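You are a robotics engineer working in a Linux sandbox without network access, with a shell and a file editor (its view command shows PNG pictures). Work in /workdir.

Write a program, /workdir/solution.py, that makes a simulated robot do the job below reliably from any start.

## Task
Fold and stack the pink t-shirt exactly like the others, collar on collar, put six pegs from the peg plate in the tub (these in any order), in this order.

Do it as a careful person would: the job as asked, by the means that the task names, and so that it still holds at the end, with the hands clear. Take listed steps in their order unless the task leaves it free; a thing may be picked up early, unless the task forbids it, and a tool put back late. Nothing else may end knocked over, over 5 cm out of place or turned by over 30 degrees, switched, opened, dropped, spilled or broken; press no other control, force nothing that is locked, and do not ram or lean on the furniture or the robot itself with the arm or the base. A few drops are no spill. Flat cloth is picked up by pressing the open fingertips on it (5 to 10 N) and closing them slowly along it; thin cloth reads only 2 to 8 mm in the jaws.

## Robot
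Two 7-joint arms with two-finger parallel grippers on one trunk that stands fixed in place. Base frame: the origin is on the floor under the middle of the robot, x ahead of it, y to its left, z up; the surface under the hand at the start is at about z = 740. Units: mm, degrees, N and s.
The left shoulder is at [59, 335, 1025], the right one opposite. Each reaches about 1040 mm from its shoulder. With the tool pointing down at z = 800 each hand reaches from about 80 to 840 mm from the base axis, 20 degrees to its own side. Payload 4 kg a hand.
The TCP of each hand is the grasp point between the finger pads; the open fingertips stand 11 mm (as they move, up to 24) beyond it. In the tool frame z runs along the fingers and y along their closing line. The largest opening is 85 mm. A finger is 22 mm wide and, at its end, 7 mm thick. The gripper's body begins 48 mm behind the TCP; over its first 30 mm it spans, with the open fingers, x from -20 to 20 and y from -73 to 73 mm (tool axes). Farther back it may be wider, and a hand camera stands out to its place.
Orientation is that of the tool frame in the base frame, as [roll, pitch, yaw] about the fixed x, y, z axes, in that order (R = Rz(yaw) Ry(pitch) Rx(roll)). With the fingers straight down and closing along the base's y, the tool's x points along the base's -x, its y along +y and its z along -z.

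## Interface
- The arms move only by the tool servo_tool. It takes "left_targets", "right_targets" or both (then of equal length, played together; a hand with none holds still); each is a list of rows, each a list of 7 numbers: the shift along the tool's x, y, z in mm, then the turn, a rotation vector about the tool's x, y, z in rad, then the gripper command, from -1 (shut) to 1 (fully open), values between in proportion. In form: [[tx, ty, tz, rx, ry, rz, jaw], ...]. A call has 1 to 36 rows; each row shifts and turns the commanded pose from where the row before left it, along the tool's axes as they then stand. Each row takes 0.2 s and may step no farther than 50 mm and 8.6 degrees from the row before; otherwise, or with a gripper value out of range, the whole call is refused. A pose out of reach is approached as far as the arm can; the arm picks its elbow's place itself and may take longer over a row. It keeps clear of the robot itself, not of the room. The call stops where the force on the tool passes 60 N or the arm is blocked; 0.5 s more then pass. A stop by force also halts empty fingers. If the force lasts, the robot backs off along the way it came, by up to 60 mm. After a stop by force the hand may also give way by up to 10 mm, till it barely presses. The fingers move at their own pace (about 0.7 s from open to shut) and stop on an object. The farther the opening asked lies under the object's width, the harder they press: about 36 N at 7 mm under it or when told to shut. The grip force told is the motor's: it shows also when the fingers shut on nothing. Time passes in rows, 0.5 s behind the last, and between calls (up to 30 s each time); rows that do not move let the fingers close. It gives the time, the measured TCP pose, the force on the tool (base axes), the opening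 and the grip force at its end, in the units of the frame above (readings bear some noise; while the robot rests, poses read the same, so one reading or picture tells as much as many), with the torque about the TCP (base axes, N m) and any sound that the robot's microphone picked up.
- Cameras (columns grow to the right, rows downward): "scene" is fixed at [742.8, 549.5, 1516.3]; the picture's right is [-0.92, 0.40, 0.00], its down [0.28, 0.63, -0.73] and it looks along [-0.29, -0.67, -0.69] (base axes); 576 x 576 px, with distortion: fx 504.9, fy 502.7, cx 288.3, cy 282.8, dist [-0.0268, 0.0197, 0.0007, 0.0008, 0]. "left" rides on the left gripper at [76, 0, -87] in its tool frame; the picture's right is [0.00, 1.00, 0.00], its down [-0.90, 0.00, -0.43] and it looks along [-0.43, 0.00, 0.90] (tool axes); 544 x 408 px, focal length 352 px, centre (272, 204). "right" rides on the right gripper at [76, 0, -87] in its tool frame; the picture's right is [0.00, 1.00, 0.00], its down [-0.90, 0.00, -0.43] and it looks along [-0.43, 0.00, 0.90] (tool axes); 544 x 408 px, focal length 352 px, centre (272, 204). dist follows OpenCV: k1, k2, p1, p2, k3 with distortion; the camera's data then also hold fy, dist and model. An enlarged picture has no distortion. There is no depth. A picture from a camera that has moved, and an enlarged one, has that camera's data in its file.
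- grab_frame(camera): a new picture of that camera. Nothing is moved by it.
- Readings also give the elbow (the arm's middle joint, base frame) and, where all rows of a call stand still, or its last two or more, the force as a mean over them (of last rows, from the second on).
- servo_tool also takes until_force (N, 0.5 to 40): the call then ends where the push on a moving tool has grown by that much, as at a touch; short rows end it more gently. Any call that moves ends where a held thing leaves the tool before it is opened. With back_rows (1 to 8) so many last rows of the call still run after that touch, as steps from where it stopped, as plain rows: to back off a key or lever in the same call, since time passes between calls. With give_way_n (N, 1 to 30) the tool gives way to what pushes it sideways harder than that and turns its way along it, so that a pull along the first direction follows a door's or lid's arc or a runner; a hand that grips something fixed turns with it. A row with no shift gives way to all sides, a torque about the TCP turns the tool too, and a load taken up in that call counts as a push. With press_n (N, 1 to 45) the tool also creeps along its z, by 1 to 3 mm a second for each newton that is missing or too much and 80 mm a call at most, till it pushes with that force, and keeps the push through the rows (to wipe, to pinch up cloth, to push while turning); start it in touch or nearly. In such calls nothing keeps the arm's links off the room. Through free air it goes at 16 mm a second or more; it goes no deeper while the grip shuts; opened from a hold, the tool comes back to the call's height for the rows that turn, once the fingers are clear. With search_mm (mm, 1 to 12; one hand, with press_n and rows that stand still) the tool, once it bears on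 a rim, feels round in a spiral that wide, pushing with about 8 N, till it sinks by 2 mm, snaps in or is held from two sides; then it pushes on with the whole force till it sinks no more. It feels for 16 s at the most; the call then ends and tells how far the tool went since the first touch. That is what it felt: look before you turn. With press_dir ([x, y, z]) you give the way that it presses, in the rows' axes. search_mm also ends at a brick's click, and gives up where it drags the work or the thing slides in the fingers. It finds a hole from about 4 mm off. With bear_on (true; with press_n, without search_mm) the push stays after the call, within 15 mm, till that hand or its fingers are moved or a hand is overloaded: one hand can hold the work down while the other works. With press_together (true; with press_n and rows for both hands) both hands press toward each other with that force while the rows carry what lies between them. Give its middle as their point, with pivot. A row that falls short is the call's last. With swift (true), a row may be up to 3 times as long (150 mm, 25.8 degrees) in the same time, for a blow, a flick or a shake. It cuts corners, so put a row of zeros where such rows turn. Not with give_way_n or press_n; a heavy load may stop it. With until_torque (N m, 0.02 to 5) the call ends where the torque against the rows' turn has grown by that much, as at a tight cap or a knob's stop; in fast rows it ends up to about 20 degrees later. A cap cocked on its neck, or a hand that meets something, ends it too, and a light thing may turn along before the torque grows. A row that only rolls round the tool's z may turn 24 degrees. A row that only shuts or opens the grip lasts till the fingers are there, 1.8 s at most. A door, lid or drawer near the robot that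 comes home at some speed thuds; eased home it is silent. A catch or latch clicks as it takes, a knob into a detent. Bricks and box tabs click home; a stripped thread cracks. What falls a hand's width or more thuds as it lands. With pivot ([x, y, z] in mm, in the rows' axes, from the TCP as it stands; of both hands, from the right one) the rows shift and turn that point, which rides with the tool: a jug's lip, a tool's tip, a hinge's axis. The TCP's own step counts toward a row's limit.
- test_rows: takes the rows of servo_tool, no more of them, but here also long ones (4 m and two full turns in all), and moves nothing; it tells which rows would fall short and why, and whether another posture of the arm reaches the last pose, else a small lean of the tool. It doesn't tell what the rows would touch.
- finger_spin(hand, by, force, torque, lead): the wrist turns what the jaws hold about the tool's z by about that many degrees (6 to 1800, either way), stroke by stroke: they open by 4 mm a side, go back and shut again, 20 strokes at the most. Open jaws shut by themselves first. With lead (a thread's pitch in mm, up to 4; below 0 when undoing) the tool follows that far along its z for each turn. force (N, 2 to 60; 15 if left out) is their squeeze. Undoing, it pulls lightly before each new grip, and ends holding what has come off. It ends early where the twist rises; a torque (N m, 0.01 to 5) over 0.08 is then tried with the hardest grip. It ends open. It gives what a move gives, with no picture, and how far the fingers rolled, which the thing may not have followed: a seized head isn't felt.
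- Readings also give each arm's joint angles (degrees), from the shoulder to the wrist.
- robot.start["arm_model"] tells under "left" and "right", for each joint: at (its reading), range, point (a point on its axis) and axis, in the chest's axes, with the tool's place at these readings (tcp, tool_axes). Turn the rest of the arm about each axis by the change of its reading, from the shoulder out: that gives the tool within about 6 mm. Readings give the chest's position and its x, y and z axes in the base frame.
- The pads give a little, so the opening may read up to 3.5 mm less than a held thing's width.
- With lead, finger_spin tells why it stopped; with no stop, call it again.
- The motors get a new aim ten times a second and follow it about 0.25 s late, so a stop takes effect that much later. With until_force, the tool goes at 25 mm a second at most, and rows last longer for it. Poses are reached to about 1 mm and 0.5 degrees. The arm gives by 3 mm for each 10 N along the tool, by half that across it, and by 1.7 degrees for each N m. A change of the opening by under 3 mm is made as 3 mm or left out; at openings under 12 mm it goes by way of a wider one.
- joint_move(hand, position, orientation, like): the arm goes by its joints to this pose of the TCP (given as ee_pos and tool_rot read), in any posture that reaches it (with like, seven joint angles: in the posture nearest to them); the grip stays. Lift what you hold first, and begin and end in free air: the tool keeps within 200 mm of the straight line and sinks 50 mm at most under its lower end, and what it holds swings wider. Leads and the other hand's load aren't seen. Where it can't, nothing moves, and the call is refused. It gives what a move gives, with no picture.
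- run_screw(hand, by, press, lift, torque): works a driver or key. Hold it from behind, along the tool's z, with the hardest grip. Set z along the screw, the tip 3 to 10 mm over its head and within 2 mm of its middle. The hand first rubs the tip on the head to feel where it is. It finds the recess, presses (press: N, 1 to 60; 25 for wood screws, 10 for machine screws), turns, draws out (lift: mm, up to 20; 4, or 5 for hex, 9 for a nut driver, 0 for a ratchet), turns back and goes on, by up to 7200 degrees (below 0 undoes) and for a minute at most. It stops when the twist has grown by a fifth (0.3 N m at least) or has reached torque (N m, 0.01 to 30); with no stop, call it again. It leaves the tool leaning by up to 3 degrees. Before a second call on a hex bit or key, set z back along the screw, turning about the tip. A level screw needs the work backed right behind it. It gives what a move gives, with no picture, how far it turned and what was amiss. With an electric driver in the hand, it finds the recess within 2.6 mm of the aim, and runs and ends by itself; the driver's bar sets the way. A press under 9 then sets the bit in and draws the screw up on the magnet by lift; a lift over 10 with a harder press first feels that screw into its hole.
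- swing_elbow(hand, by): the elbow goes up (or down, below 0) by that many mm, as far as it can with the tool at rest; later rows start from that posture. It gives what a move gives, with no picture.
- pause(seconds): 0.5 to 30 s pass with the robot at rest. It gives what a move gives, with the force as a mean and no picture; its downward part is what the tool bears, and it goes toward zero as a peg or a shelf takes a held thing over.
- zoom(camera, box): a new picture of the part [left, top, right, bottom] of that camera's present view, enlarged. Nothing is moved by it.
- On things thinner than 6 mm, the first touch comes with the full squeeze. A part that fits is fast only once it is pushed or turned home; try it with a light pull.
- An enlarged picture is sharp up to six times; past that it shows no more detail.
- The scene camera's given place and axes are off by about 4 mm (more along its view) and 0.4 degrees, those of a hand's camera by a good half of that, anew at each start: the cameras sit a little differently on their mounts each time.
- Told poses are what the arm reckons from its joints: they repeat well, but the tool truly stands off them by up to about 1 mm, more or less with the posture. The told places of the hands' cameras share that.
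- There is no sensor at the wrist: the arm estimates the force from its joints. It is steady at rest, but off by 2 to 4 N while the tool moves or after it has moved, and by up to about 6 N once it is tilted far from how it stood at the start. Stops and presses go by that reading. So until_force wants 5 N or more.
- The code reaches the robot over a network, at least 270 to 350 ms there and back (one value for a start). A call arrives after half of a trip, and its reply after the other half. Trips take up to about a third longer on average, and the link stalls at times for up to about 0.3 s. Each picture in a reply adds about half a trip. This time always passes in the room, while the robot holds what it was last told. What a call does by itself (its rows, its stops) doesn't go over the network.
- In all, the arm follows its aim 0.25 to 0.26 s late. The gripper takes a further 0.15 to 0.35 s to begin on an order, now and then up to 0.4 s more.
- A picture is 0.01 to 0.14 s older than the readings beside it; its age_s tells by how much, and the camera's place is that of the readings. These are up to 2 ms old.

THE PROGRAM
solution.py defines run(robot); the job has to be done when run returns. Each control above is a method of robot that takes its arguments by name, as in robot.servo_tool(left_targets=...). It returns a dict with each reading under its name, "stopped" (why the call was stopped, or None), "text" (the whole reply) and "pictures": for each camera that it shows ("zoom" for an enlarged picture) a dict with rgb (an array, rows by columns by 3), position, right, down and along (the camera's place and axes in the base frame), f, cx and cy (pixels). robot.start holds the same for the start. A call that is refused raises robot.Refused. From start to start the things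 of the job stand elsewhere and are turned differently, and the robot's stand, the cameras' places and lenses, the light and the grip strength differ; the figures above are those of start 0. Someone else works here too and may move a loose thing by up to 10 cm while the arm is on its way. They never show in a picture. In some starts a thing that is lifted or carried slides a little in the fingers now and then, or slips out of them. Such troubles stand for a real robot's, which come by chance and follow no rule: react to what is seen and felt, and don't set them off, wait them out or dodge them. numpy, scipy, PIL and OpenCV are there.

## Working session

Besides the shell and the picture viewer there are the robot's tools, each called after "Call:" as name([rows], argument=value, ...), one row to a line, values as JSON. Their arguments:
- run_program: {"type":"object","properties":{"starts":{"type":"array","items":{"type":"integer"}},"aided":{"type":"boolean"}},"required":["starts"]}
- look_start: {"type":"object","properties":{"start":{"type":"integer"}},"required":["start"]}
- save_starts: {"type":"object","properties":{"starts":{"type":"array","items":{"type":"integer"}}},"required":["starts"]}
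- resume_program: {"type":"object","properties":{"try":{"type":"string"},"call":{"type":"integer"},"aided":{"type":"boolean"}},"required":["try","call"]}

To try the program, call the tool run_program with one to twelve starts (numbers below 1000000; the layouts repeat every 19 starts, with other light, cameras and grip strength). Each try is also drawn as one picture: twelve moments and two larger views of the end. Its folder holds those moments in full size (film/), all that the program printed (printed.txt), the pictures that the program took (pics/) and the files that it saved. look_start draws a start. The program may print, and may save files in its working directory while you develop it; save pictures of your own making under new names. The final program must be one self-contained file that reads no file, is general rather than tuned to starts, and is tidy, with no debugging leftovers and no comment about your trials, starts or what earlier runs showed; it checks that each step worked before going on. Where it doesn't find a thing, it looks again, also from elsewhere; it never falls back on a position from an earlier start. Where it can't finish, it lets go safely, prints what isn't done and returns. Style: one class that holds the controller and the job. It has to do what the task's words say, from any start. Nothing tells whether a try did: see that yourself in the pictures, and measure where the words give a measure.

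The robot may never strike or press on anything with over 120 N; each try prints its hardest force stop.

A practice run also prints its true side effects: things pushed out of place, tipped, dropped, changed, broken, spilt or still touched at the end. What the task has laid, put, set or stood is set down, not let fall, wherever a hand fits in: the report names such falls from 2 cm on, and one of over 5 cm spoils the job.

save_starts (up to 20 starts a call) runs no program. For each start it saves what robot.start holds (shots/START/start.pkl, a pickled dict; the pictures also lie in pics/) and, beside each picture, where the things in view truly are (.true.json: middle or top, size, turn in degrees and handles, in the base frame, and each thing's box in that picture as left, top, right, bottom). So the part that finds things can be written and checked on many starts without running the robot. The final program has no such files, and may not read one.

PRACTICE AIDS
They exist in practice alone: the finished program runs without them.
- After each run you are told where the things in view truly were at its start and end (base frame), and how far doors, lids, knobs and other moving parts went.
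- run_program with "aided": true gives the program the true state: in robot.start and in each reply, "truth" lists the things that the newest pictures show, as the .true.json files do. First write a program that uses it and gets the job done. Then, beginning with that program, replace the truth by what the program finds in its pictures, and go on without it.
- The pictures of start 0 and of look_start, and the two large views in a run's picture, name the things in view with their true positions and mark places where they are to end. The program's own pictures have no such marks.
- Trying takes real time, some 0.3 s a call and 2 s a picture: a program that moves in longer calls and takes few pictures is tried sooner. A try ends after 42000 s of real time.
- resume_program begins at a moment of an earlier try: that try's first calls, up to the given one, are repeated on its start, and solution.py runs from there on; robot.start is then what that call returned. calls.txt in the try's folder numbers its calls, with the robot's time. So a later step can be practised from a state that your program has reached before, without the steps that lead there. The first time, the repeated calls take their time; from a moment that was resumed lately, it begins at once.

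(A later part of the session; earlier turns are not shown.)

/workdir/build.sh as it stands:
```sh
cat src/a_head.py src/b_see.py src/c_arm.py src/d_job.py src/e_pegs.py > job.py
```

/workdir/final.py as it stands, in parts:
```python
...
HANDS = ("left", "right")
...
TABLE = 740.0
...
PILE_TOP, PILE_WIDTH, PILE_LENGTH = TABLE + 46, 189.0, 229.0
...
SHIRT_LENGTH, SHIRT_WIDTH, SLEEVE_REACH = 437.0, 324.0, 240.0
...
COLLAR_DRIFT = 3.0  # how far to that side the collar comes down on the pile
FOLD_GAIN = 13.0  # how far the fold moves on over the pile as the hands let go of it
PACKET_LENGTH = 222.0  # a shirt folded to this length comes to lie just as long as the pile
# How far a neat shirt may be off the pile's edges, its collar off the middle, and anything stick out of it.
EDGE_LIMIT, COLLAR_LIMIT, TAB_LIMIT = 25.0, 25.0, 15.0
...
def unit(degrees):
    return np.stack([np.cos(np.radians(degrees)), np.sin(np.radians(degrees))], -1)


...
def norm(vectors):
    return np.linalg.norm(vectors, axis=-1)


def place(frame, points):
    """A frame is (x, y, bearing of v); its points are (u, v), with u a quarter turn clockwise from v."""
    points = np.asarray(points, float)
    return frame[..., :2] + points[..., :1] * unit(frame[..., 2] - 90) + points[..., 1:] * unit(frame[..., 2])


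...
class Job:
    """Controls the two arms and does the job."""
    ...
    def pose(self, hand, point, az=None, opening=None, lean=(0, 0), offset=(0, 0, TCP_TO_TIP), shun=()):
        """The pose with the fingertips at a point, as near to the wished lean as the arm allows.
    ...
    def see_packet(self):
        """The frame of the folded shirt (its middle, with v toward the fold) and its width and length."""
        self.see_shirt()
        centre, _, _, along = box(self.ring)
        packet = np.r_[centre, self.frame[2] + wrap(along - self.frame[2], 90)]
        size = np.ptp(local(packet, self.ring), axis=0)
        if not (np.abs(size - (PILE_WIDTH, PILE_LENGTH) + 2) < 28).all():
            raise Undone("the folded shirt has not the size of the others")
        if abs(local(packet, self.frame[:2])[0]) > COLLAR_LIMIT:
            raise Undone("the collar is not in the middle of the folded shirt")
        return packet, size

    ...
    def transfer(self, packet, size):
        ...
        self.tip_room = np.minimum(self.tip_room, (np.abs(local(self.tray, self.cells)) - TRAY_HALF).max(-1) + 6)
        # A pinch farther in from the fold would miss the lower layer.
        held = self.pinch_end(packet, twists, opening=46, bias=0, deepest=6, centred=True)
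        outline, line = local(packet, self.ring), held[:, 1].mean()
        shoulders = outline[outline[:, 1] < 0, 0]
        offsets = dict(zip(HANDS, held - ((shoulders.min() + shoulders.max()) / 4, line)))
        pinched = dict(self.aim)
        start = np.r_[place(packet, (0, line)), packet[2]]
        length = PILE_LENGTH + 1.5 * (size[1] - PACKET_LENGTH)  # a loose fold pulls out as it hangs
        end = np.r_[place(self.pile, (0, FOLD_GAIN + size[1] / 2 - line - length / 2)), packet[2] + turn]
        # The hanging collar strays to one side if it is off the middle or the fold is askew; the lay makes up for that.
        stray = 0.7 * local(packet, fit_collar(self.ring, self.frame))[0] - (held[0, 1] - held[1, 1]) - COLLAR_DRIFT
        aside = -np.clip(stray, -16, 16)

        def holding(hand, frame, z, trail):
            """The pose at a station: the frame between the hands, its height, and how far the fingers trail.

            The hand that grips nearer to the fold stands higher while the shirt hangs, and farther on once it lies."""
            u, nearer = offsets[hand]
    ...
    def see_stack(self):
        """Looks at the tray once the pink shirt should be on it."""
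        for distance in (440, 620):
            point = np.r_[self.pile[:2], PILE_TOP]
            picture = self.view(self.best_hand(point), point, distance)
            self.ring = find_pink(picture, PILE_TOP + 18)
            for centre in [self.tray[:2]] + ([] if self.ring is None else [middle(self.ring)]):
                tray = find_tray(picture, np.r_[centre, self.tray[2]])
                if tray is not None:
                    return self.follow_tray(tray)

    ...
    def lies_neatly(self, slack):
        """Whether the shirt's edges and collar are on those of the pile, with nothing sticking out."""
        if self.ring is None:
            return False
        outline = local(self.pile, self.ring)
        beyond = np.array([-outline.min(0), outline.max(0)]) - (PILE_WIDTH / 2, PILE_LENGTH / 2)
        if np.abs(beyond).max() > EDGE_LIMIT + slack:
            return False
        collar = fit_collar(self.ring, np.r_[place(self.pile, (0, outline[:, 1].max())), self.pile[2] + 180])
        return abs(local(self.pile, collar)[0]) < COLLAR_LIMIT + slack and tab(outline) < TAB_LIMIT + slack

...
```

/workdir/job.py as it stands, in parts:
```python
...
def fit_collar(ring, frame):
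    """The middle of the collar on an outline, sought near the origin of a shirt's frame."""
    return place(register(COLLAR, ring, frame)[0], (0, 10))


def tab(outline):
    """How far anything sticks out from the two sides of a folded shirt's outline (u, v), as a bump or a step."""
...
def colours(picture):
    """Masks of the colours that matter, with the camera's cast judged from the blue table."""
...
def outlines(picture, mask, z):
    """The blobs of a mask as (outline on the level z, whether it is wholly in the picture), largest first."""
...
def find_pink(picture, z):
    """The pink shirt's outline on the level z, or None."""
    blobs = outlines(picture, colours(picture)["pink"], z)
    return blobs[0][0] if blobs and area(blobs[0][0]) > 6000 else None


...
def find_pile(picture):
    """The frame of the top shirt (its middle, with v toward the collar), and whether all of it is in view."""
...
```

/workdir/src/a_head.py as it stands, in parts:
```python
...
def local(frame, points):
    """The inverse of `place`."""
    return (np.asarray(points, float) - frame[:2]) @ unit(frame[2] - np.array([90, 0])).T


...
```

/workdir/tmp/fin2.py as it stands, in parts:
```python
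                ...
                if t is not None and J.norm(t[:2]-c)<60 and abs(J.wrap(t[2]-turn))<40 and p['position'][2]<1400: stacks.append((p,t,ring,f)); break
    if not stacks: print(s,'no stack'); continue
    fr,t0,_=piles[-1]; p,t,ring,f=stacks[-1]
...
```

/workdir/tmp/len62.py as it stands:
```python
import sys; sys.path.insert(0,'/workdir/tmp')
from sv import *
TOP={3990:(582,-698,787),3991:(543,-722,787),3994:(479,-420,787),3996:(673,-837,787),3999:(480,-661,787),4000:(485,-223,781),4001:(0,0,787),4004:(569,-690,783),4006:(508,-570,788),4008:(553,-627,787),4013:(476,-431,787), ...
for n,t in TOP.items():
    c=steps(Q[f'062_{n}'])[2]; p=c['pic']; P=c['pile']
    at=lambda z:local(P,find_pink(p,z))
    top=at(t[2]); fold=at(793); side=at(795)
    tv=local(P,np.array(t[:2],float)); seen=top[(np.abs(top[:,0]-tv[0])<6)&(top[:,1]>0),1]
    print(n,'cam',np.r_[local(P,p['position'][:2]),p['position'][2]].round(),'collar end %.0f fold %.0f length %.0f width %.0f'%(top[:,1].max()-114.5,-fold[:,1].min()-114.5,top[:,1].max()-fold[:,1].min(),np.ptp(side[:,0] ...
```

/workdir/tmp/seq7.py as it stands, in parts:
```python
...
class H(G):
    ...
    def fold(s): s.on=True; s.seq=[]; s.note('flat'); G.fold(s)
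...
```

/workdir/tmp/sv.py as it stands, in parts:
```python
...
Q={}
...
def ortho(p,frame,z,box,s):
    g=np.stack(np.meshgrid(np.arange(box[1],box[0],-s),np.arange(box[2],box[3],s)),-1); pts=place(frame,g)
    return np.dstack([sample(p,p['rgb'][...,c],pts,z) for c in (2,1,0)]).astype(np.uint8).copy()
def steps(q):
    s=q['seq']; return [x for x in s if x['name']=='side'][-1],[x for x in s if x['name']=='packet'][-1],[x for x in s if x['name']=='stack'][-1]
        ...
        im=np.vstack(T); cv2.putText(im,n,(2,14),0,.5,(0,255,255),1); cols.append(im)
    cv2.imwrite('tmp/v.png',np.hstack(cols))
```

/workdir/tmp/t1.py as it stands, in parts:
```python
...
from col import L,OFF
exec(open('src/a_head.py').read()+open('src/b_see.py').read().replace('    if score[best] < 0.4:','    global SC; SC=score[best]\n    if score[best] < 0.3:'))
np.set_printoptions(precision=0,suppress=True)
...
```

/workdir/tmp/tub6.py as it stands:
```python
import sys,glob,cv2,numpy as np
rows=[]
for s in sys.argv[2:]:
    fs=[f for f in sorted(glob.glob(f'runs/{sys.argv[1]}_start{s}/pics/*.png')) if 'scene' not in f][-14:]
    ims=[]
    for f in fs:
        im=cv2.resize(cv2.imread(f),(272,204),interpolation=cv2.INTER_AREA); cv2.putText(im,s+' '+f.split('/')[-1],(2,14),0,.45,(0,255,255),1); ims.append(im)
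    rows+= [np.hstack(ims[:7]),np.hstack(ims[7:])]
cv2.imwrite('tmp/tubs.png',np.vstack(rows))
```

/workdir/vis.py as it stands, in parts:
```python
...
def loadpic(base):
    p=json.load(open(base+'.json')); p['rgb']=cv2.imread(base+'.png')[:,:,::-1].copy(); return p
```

```bash
cd /workdir; grep -h -o "HEM_STOP = [0-9.]*" tmp/final*.py tmp/src_*/a_head.py | uniq -c; grep -l "HEM_STOP" tmp/e*.py | xargs grep -n "HEM_STOP" | cut -c1-220 | head -20; cat > tmp/blue62.py <<'E'
import sys; sys.path.insert(0,'/workdir/tmp')
from sv import *
from vis import loadpic
R=[]
for k in [k for k in Q if k[:3]=='062']:
    fs=[f for f in sorted(glob.glob(f'runs/{k[:3]}_start{k[4:]}/pics/*.json')) if 'scene' not in f and '/000_' not in f]
    for f in fs[2:4]:
        p=loadpic(f[:-5]); p={a:(np.array(v) if isinstance(v,list) else v) for a,v in p.items()}
        fr,whole=find_pile(p)
        if fr is not None and whole and p['position'][2]<1330:
            m=colours(p)['cyan']; at=lambda z:local(fr,outlines(p,m,z)[0][0])
            r=[[at(z)[:,1].max(),at(z)[:,1].min(),np.ptp(at(z)[:,0])] for z in (768,776,786)]; R.append(r); print(k,np.round(r).tolist()); break
print(np.median(R,0).round(1))
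P=[]
for k in [k for k in Q if k[:3] in('062','055','054')]:
    a,b,c=steps(Q[k]); P.append([b['packet'][1][1],local(c['pile'],find_pink(c['pic'],787))[:,1].max()-local(c['pile'],find_pink(c['pic'],797))[:,1].min()])
    h=[l for l in Q[k]['logs'] if l[0]=='half'][-2:]
    print(k,np.round(P[-1]),[np.round(l[3:]).tolist() for l in h])
P=np.array(P); print(P.mean(0),P.std(0),np.corrcoef(P.T)[0,1])
E
python3 tmp/blue62.py
```

```text
     14 HEM_STOP = 88.0
29:            stop, lean = HEM_STOP + np.clip(SHIRT_LENGTH - 28 - v, -10, 30), self.aim[hand][4:6] + 25 * up
062_3990 [[113.0, -113.0, 186.0], [111.0, -111.0, 183.0], [108.0, -108.0, 179.0]]
062_3991 [[111.0, -109.0, 182.0], [108.0, -108.0, 178.0], [105.0, -106.0, 174.0]]
062_3994 [[109.0, -109.0, 179.0], [107.0, -107.0, 176.0], [104.0, -105.0, 172.0]]
062_3999 [[111.0, -111.0, 185.0], [109.0, -109.0, 182.0], [107.0, -107.0, 178.0]]
062_4000 [[111.0, -110.0, 185.0], [109.0, -108.0, 181.0], [106.0, -106.0, 177.0]]
062_4004 [[112.0, -110.0, 182.0], [109.0, -109.0, 179.0], [106.0, -107.0, 175.0]]
062_4006 [[109.0, -111.0, 182.0], [108.0, -108.0, 179.0], [106.0, -105.0, 175.0]]
062_4008 [[111.0, -111.0, 183.0], [109.0, -109.0, 180.0], [106.0, -107.0, 176.0]]
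062_4013 [[111.0, -111.0, 186.0], [109.0, -109.0, 183.0], [107.0, -107.0, 178.0]]
062_4016 [[112.0, -110.0, 182.0], [110.0, -109.0, 179.0], [106.0, -107.0, 175.0]]
[[ 111.2 -110.4  182.6]
 [ 109.1 -108.7  179.4]
 [ 106.3 -106.7  175.4]]
054_2026 [221. 247.] [[417.0, 80.0, 0.0], [415.0, 82.0, 0.0]]
054_2027 [234. 258.] [[418.0, 79.0, 0.0], [417.0, 80.0, 0.0]]
054_2028 [234. 261.] [[423.0, 78.0, 0.0], [417.0, 80.0, 0.0]]
054_2029 [227. 257.] [[417.0, 80.0, 0.0], [418.0, 79.0, 0.0]]
054_2030 [231. 259.] [[417.0, 80.0, 0.0], [417.0, 80.0, 0.0]]
054_2031 [225. 256.] [[418.0, 79.0, 0.0], [417.0, 80.0, 0.0]]
054_2032 [222. 244.] [[415.0, 82.0, 0.0], [414.0, 83.0, 0.0]]
054_31337 [215. 240.] [[416.0, 81.0, 0.0], [415.0, 82.0, 0.0]]
054_64022 [228. 257.] [[410.0, 87.0, 0.0], [408.0, 89.0, 0.0]]
054_250006 [228. 251.] [[416.0, 81.0, 0.0], [409.0, 88.0, 0.0]]
054_612339 [219. 245.] [[421.0, 78.0, 0.0], [414.0, 83.0, 0.0]]
054_888877 [227. 254.] [[420.0, 78.0, 0.0], [418.0, 79.0, 0.0]]
055_3004 [224. 255.] [[420.0, 78.0, 0.0], [415.0, 82.0, 0.0]]
055_3005 [231. 254.] [[420.0, 78.0, 0.0], [419.0, 78.0, 0.0]]
055_3007 [226. 254.] [[417.0, 80.0, 0.0], [421.0, 78.0, 0.0]]
055_3008 [217. 249.] [[411.0, 86.0, 0.0], [415.0, 82.0, 0.0]]
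055_3009 [228. 253.] [[419.0, 78.0, 0.0], [415.0, 82.0, 0.0]]
055_3010 [226. 251.] [[416.0, 81.0, 0.0], [415.0, 82.0, 0.0]]
055_3013 [232. 254.] [[413.0, 84.0, 0.0], [418.0, 79.0, 0.0]]
055_3014 [226. 258.] [[418.0, 79.0, 0.0], [418.0, 79.0, 0.0]]
055_3015 [224. 251.] [[411.0, 86.0, 0.0], [413.0, 84.0, 0.0]]
055_3017 [224. 249.] [[418.0, 79.0, 0.0], [414.0, 83.0, 0.0]]
055_3019 [226. 258.] [[419.0, 78.0, 0.0], [414.0, 83.0, 0.0]]
062_3990 [220. 241.] [[409.0, 88.0, 0.0], [419.0, 78.0, 0.0]]
062_3991 [221. 249.] [[421.0, 78.0, 0.0], [418.0, 79.0, 0.0]]
062_3994 [232. 249.] [[406.0, 91.0, 0.0], [414.0, 83.0, 0.0]]
062_3996 [222. 241.] [[416.0, 81.0, 0.0], [414.0, 83.0, 0.0]]
062_3999 [224. 246.] [[421.0, 78.0, 0.0], [416.0, 81.0, 0.0]]
062_4000 [233. 261.] [[411.0, 86.0, 0.0], [419.0, 78.0, 0.0]]
062_4001 [225. 251.] [[419.0, 78.0, 0.0], [413.0, 84.0, 0.0]]
062_4004 [230. 258.] [[415.0, 82.0, 0.0], [414.0, 83.0, 0.0]]
062_4006 [223. 245.] [[420.0, 78.0, 0.0], [417.0, 80.0, 0.0]]
062_4008 [224. 251.] [[415.0, 82.0, 0.0], [409.0, 88.0, 0.0]]
062_4013 [224. 253.] [[420.0, 78.0, 0.0], [398.0, 99.0, 0.0]]
062_4016 [223. 242.] [[422.0, 78.0, 0.0], [416.0, 81.0, 0.0]]
[225.53415149 251.48546951] [4.54726509 5.80808896] 0.7646684214186777
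```

```bash
cd /workdir; cp -r src tmp/src_v9; python3 - <<'E'
def rep(f,old,new):
    s=open(f).read(); assert s.count(old)==1,(f,old); open(f,'w').write(s.replace(old,new))
A,D='src/a_head.py','src/d_job.py'
rep(A,'HEM_STOP = 88.0','HEM_STOP = 58.0')
rep(A,'FOLD_GAIN = 13.0','FOLD_GAIN = 22.0')
rep(A,'PACKET_LENGTH = 222.0  # a shirt folded to this length comes to lie just as long as the pile',
      'STRETCH = 26.0  # how much longer the folded shirt gets as it is drawn onto the pile')
rep(A,"# How far a neat shirt may be off the pile's edges, its collar off the middle, and anything stick out of it.",
      "# How far a neat shirt may be off the pile's size and edges, its collar off the middle, and anything stick out of it.")
rep(D,'if not (np.abs(size - (PILE_WIDTH, PILE_LENGTH) + 2) < 28).all():','if not (np.abs(size + (2, STRETCH) - (PILE_WIDTH, PILE_LENGTH)) < 28).all():')
rep(D,'''        length = PILE_LENGTH + 1.5 * (size[1] - PACKET_LENGTH)  # a loose fold pulls out as it hangs
        end = np.r_[place(self.pile, (0, FOLD_GAIN + size[1] / 2 - line - length / 2)), packet[2] + turn]
''','''        end = np.r_[place(self.pile, (0, FOLD_GAIN - STRETCH / 2 - line)), packet[2] + turn]
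''')
rep(D,'self.ring = find_pink(picture, PILE_TOP + 18)','self.ring = find_pink(picture, PILE_TOP + 7)')
rep(D,"Whether the shirt's edges and collar are on those of the pile, with nothing sticking out.","Whether the shirt's size, edges and collar match those of the pile, with nothing sticking out.")
rep(D,'if np.abs(beyond).max() > EDGE_LIMIT + slack:','if np.abs([*beyond, beyond.sum(0)]).max() > EDGE_LIMIT + slack:')
E
python3 strip.py; awk 'length>120' final.py | wc -l; grep -n "PACKET_LENGTH" final.py; cat > tmp/short.py <<'E'
import sys; sys.path.insert(0,'/workdir/tmp')
from sv import *
j=Job.__new__(Job)
for k,q in Q.items():
    if k[:3] not in ('055','062'): continue
    a=steps(q)[0]; fr=a['frame']; up=-unit(fr[2]); out=[]
    for hand,(g,t,aim),l in zip(HANDS,a['pins'],[l for l in q['logs'] if l[0]=='half'][-2:]):
        j.aim={hand:aim}; u,v=l[2:4]; lean=aim[4:6]+25*up
        for base in (88,58):
            stop=base+np.clip(SHIRT_LENGTH-28-v,-10,30)
            for short in range(0,50,7):
                p=j.pose(hand,np.r_[place(fr,(u,stop+short)),TABLE+24],lean=lean)
                if norm(p[4:6])<72: break
            out.append('%d:%d/%d'%(base,short,norm(p[4:6])))
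    print(k,int(k[4:])%19,fr.round(),out)
E
python3 tmp/short.py; sed -n '/^def fit_collar/,/^def /p' src/a_head.py src/b_see.py
```

```text
0
055_3004 2 [ 677. -311.  179.] ['88:0/26', '58:0/26', '88:0/40', '58:0/40']
055_3005 3 [ 726. -276.  184.] ['88:0/34', '58:0/34', '88:0/29', '58:0/29']
055_3007 5 [725.  -7. 182.] ['88:0/39', '58:0/39', '88:0/24', '58:0/24']
055_3008 6 [ 808. -390.  195.] ['88:0/47', '58:0/50', '88:0/25', '58:0/25']
055_3009 7 [672. -31. 188.] ['88:0/39', '58:0/39', '88:0/24', '58:0/24']
055_3010 8 [ 733. -162.  181.] ['88:0/39', '58:0/39', '88:0/24', '58:0/24']
055_3013 11 [ 715. -516.  193.] ['88:0/60', '58:0/66', '88:0/25', '58:0/25']
055_3014 12 [ 665. -318.  178.] ['88:0/26', '58:0/26', '88:0/37', '58:0/37']
055_3015 13 [ 674. -329.  174.] ['88:0/26', '58:0/26', '88:0/59', '58:0/59']
055_3017 15 [ 759. -209.  179.] ['88:0/39', '58:0/39', '88:0/25', '58:0/25']
055_3019 17 [ 779. -300.  185.] ['88:0/39', '58:0/39', '88:0/24', '58:0/24']
062_3990 0 [ 746. -324.  177.] ['88:0/39', '58:0/39', '88:0/26', '58:0/26']
062_3991 1 [ 677. -318.  179.] ['88:0/26', '58:0/26', '88:0/40', '58:0/40']
062_3994 4 [618. -53. 191.] ['88:0/26', '58:0/26', '88:0/55', '58:0/55']
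062_3996 6 [ 831. -442.  186.] ['88:0/61', '58:14/67', '88:0/25', '58:0/25']
062_3999 9 [ 671. -288.  183.] ['88:0/26', '58:0/26', '88:0/40', '58:0/40']
062_4000 10 [623. 176. 190.] ['88:0/27', '58:0/27', '88:0/27', '58:0/27']
062_4001 11 [ 734. -506.  198.] ['88:0/60', '58:0/66', '88:0/25', '58:0/25']
062_4004 14 [ 704. -285.  181.] ['88:0/29', '58:0/29', '88:0/34', '58:0/34']
062_4006 16 [ 685. -229.  181.] ['88:0/26', '58:0/26', '88:0/37', '58:0/37']
062_4008 18 [ 733. -299.  184.] ['88:0/39', '58:0/39', '88:0/25', '58:0/25']
062_4013 4 [636. -58. 183.] ['88:0/35', '58:0/35', '88:0/25', '58:0/25']
062_4016 7 [699. -72. 174.] ['88:0/25', '58:0/25', '88:0/26', '58:0/26']
def fit_collar(ring, frame):
    """The middle of the collar on an outline, sought near the origin of a shirt's frame."""
    return place(register(COLLAR, ring, frame)[0], (0, 10))


def tab(outline):
```

```bash
cd /workdir; cp final.py tmp/final_v10.py; cp final.py solution.py; ls runs | grep -E "start(499[0-9]|50[0-3][0-9])$"
```

```text
(no output)
```

Call:
run_program(starts=[5003,5007])

```text
start 5003: the program ran to its end; ended at 603 s after 249 calls; force stops 0; side effects: none; picture: runs/063_start5003/film.png
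truly, at the start (base frame, mm): pink t-shirt middle [934.0, -156.0, 772.0], its own corners (two of the hem, then the upper outer ends) [[1012.0, -140.0, 741.0], [941.0, -158.0, 741.0], [872.0, -64.0, 741.0], [999.0, -224.0, 741.0]], the middle of its top edge [848.0, -145.0, 745.0], 21% lying open; peg middle [468.0, -137.0, 752.0], turned -1.0 degrees; peg middle [461.0, -213.0, 752.0], turned -5.0 degrees; peg middle [456.0, -174.0, 752.0], turned 173.0 degrees; peg middle [475.0, -62.0, 752.0], turned -8.0 degrees; peg middle [470.0, -23.0, 752.0], turned 178.0 degrees; peg middle [463.0, -99.0, 752.0], turned 175.0 degrees; grooved post middle [700.0, 165.0, 829.0], turned -90.0 degrees; grooved post middle [700.0, 215.0, 829.0], turned -90.0 degrees; corner knob middle [620.0, 160.0, 752.0], turned -90.0 degrees; top frame middle [500.0, 170.0, 745.0], turned -90.0 degrees; grooved post middle [700.0, 265.0, 829.0], turned -90.0 degrees; corner knob middle [620.0, 215.0, 752.0], turned -90.0 degrees; peg plate middle [465.0, -118.0, 745.0], turned 175.0 degrees; corner knob middle [620.0, 270.0, 752.0], turned -90.0 degrees
truly, at the end (base frame, mm): pink t-shirt middle [562.0, -798.0, 802.0], its own corners (two of the hem, then the upper outer ends) [[663.0, -787.0, 794.0], [617.0, -855.0, 792.0], [619.0, -800.0, 817.0], [575.0, -842.0, 811.0]], the middle of its top edge [666.0, -824.0, 787.0], 26% lying open; peg middle [757.0, -173.0, 753.0], turned 159.0 degrees; peg middle [758.0, -203.0, 768.0], turned 41.0 degrees; peg middle [747.0, -189.0, 769.0], turned -141.0 degrees; peg middle [745.0, -209.0, 784.0], turned -16.0 degrees; peg middle [754.0, -183.0, 785.0], turned 154.0 degrees; peg plate middle [465.0, -118.0, 745.0], turned 175.0 degrees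; grooved post middle [700.0, 265.0, 829.0], turned -90.0 degrees

start 5007: the program ran to its end; ended at 490 s after 203 calls; force stops 0; side effects: none; picture: runs/063_start5007/film.png
truly, at the start (base frame, mm): pink t-shirt middle [749.0, 424.0, 772.0], its own corners (two of the hem, then the upper outer ends) [[828.0, 428.0, 741.0], [755.0, 420.0, 741.0], [700.0, 523.0, 741.0], [803.0, 346.0, 741.0]], the middle of its top edge [665.0, 448.0, 745.0], 21% lying open; peg middle [369.0, 451.0, 752.0], turned -33.0 degrees; tub top [552.0, 426.0, 744.0], turned 1.0 degrees; peg middle [292.0, 320.0, 752.0], turned -30.0 degrees; peg middle [331.0, 385.0, 752.0], turned -26.0 degrees; peg middle [305.0, 357.0, 752.0], turned 148.0 degrees; peg middle [382.0, 488.0, 752.0], turned 153.0 degrees; peg middle [343.0, 422.0, 752.0], turned 150.0 degrees; grooved post middle [500.0, 765.0, 829.0], turned -90.0 degrees; tub middle [552.0, 426.0, 778.0], turned 1.0 degrees; folded blue t-shirt middle [364.0, -213.0, 775.0], turned -89.0 degrees; grooved post middle [500.0, 815.0, 829.0], turned -90.0 degrees; folded yellow t-shirt middle [374.0, -209.0, 754.0], turned -91.0 degrees; clothes tray middle [370.0, -208.0, 746.0], turned -90.0 degrees; corner knob middle [420.0, 760.0, 752.0], turned -90.0 degrees; grooved post middle [500.0, 865.0, 829.0], turned -90.0 degrees
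truly, at the end (base frame, mm): pink t-shirt middle [354.0, -215.0, 802.0], its own corners (two of the hem, then the upper outer ends) [[449.0, -157.0, 787.0], [415.0, -309.0, 805.0], [386.0, -173.0, 813.0], [395.0, -222.0, 804.0]], the middle of its top edge [464.0, -219.0, 787.0], 28% lying open; peg middle [553.0, 412.0, 752.0], turned -25.0 degrees; tub top [554.0, 418.0, 744.0], turned 3.0 degrees; peg middle [557.0, 432.0, 753.0], turned 160.0 degrees; peg middle [566.0, 404.0, 768.0], turned 40.0 degrees; peg middle [557.0, 420.0, 769.0], turned -140.0 degrees; peg middle [552.0, 404.0, 784.0], turned -27.0 degrees; peg middle [557.0, 426.0, 785.0], turned 159.0 degrees; folded blue t-shirt middle [361.0, -214.0, 775.0], turned -88.0 degrees; folded yellow t-shirt middle [371.0, -209.0, 754.0], turned -90.0 degrees; peg plate middle [337.0, 404.0, 745.0], turned 150.0 degrees; clothes tray middle [366.0, -209.0, 746.0], turned -89.0 degrees
```

```bash
cd /workdir; cat > tmp/judge.py <<'E'
# judge.py RUN: size at true heights, collar, tab; picture of side fold / packet / stack
import sys; sys.path.insert(0,'/workdir/tmp')
from sv import *
cols=[]
for k,q in Q.items():
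    if k[:3] not in sys.argv[1:]: continue
    try: a,b,c=steps(q)
    except IndexError: print(k,'no stack'); continue
    p,P=c['pic'],c['pile']; at=lambda z:local(P,find_pink(p,z)); top,fold,side=at(787),at(795),at(797)
    cu=local(P,fit_collar(c['ring'],np.r_[place(P,(0,top[:,1].max())),P[2]+180]))[0]
    print(k,'packet',b['packet'][1].round(),'| length %.0f width %.0f | collar end %.0f fold %.0f sides %.0f %.0f | collar %.0f tab %.0f'%(top[:,1].max()-fold[:,1].min(),np.ptp(side[:,0]),top[:,1].max()-114.5,-fold[:,1].min()-114.5,side[:,0].max()-94.5,-side[:,0].min()-94.5,cu,tab(side)))
    S=.75; im=ortho(p,P+(0,0,180),793,(-125,125,-145,145),S); cv2.rectangle(im,(int(30.5/S),int(30.5/S)),(int(219.5/S),int(259.5/S)),(0,255,0),1)
    im=np.vstack([ortho(b['pic'],b['frame'],752,(-125,125,-15,235),S),im]); cv2.putText(im,k[4:],(2,14),0,.5,(0,255,255),1); cols.append(im)
n=min(len(cols),5)
while len(cols)%n: cols.append(cols[0]*0)
cv2.imwrite('tmp/v.png',np.vstack([np.hstack(cols[i:i+n]) for i in range(0,len(cols),n)]))
E
python3 tmp/seq7.py 063; python3 tmp/judge.py 063
```

```text
5003 ['flat', 'side', 'side', 'side', 'side', 'packet', 'packet', 'stack', 'stack', 'stack', 'stack']
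5007 ['flat', 'side', 'side', 'side', 'side', 'packet', 'packet', 'stack', 'stack']
063_5003 packet [187. 214.] | length 223 width 192 | collar end -11 fold 5 sides -2 6 | collar 2 tab 4
063_5007 packet [190. 213.] | length 231 width 207 | collar end 6 fold -4 sides 8 10 | collar 3 tab 2
```

View /workdir/tmp/v.png

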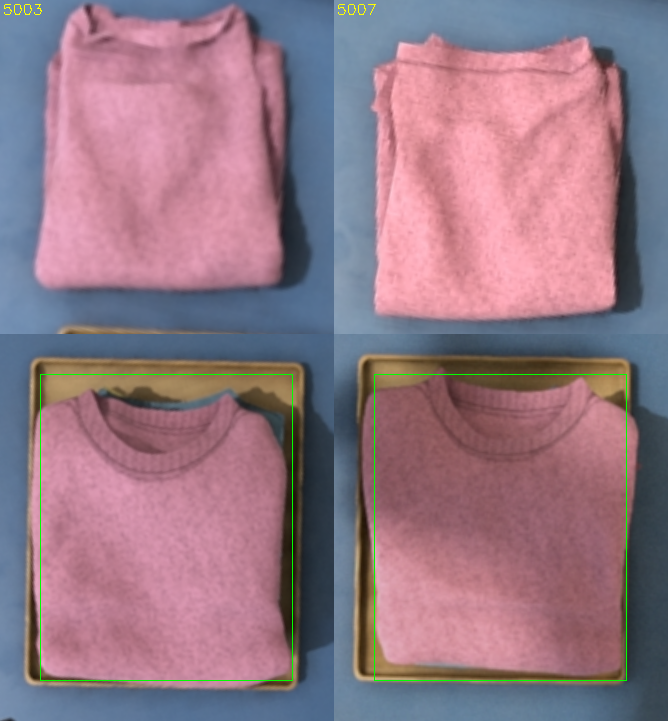

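```bash
cd /workdir && cmp solution.py tmp/final_v10.py && echo same && wc -l solution.py && python3 tmp/tub6.py 063 5003; ls tmp | head -100
```

```text
same
1421 solution.py
H.npy
all_055.pkl
allpics.py
big.py
blue62.py
cases.pkl
clear.py
clear2.py
clear2_a.pkl
clear2_b.pkl
clear3.py
clear4.py
clear4_a.pkl
clear4_b.pkl
clear4_c.pkl
clear5.py
close62.py
cmp.py
col.py
collar.py
collect.py
count
crease.py
crown.py
d_new.txt
d_old.txt
dbg.py
decide.py
dry2.py
dry39.py
dry41.py
dry48.py
dry49.py
e1.py
e2.py
e3.py
e39.py
e4.py
e40.py
e41.py
e48.py
e49.py
e50.py
e51.py
e52.py
ed.py
edges.py
expo.py
expo.txt
face.py
face2.py
fin.py
fin2.py
final031.py
final035.py
final038.py
final_v10.py
final_v5.py
final_v6.py
final_v7.py
final_v7b.py
final_v8.py
final_v9.py
fk2.py
flat.py
flat2.py
flat3.py
flat_038.pkl
flat_all.pkl
folds.pkl
folds.py
folds2.py
folds3.py
front.py
fseq.py
gap.py
gaps.pkl
gates.py
gates2.py
geo.py
grips.py
h1.py
half.py
half2.py
half3.py
halfx.py
heap_pics.pkl
hem.py
hemreg.py
hybrid.py
job_v4a.py
job_v5.py
job_v6.py
judge.py
jx.py
last.py
lay.py
layx.py
len62.py
lx.py
```

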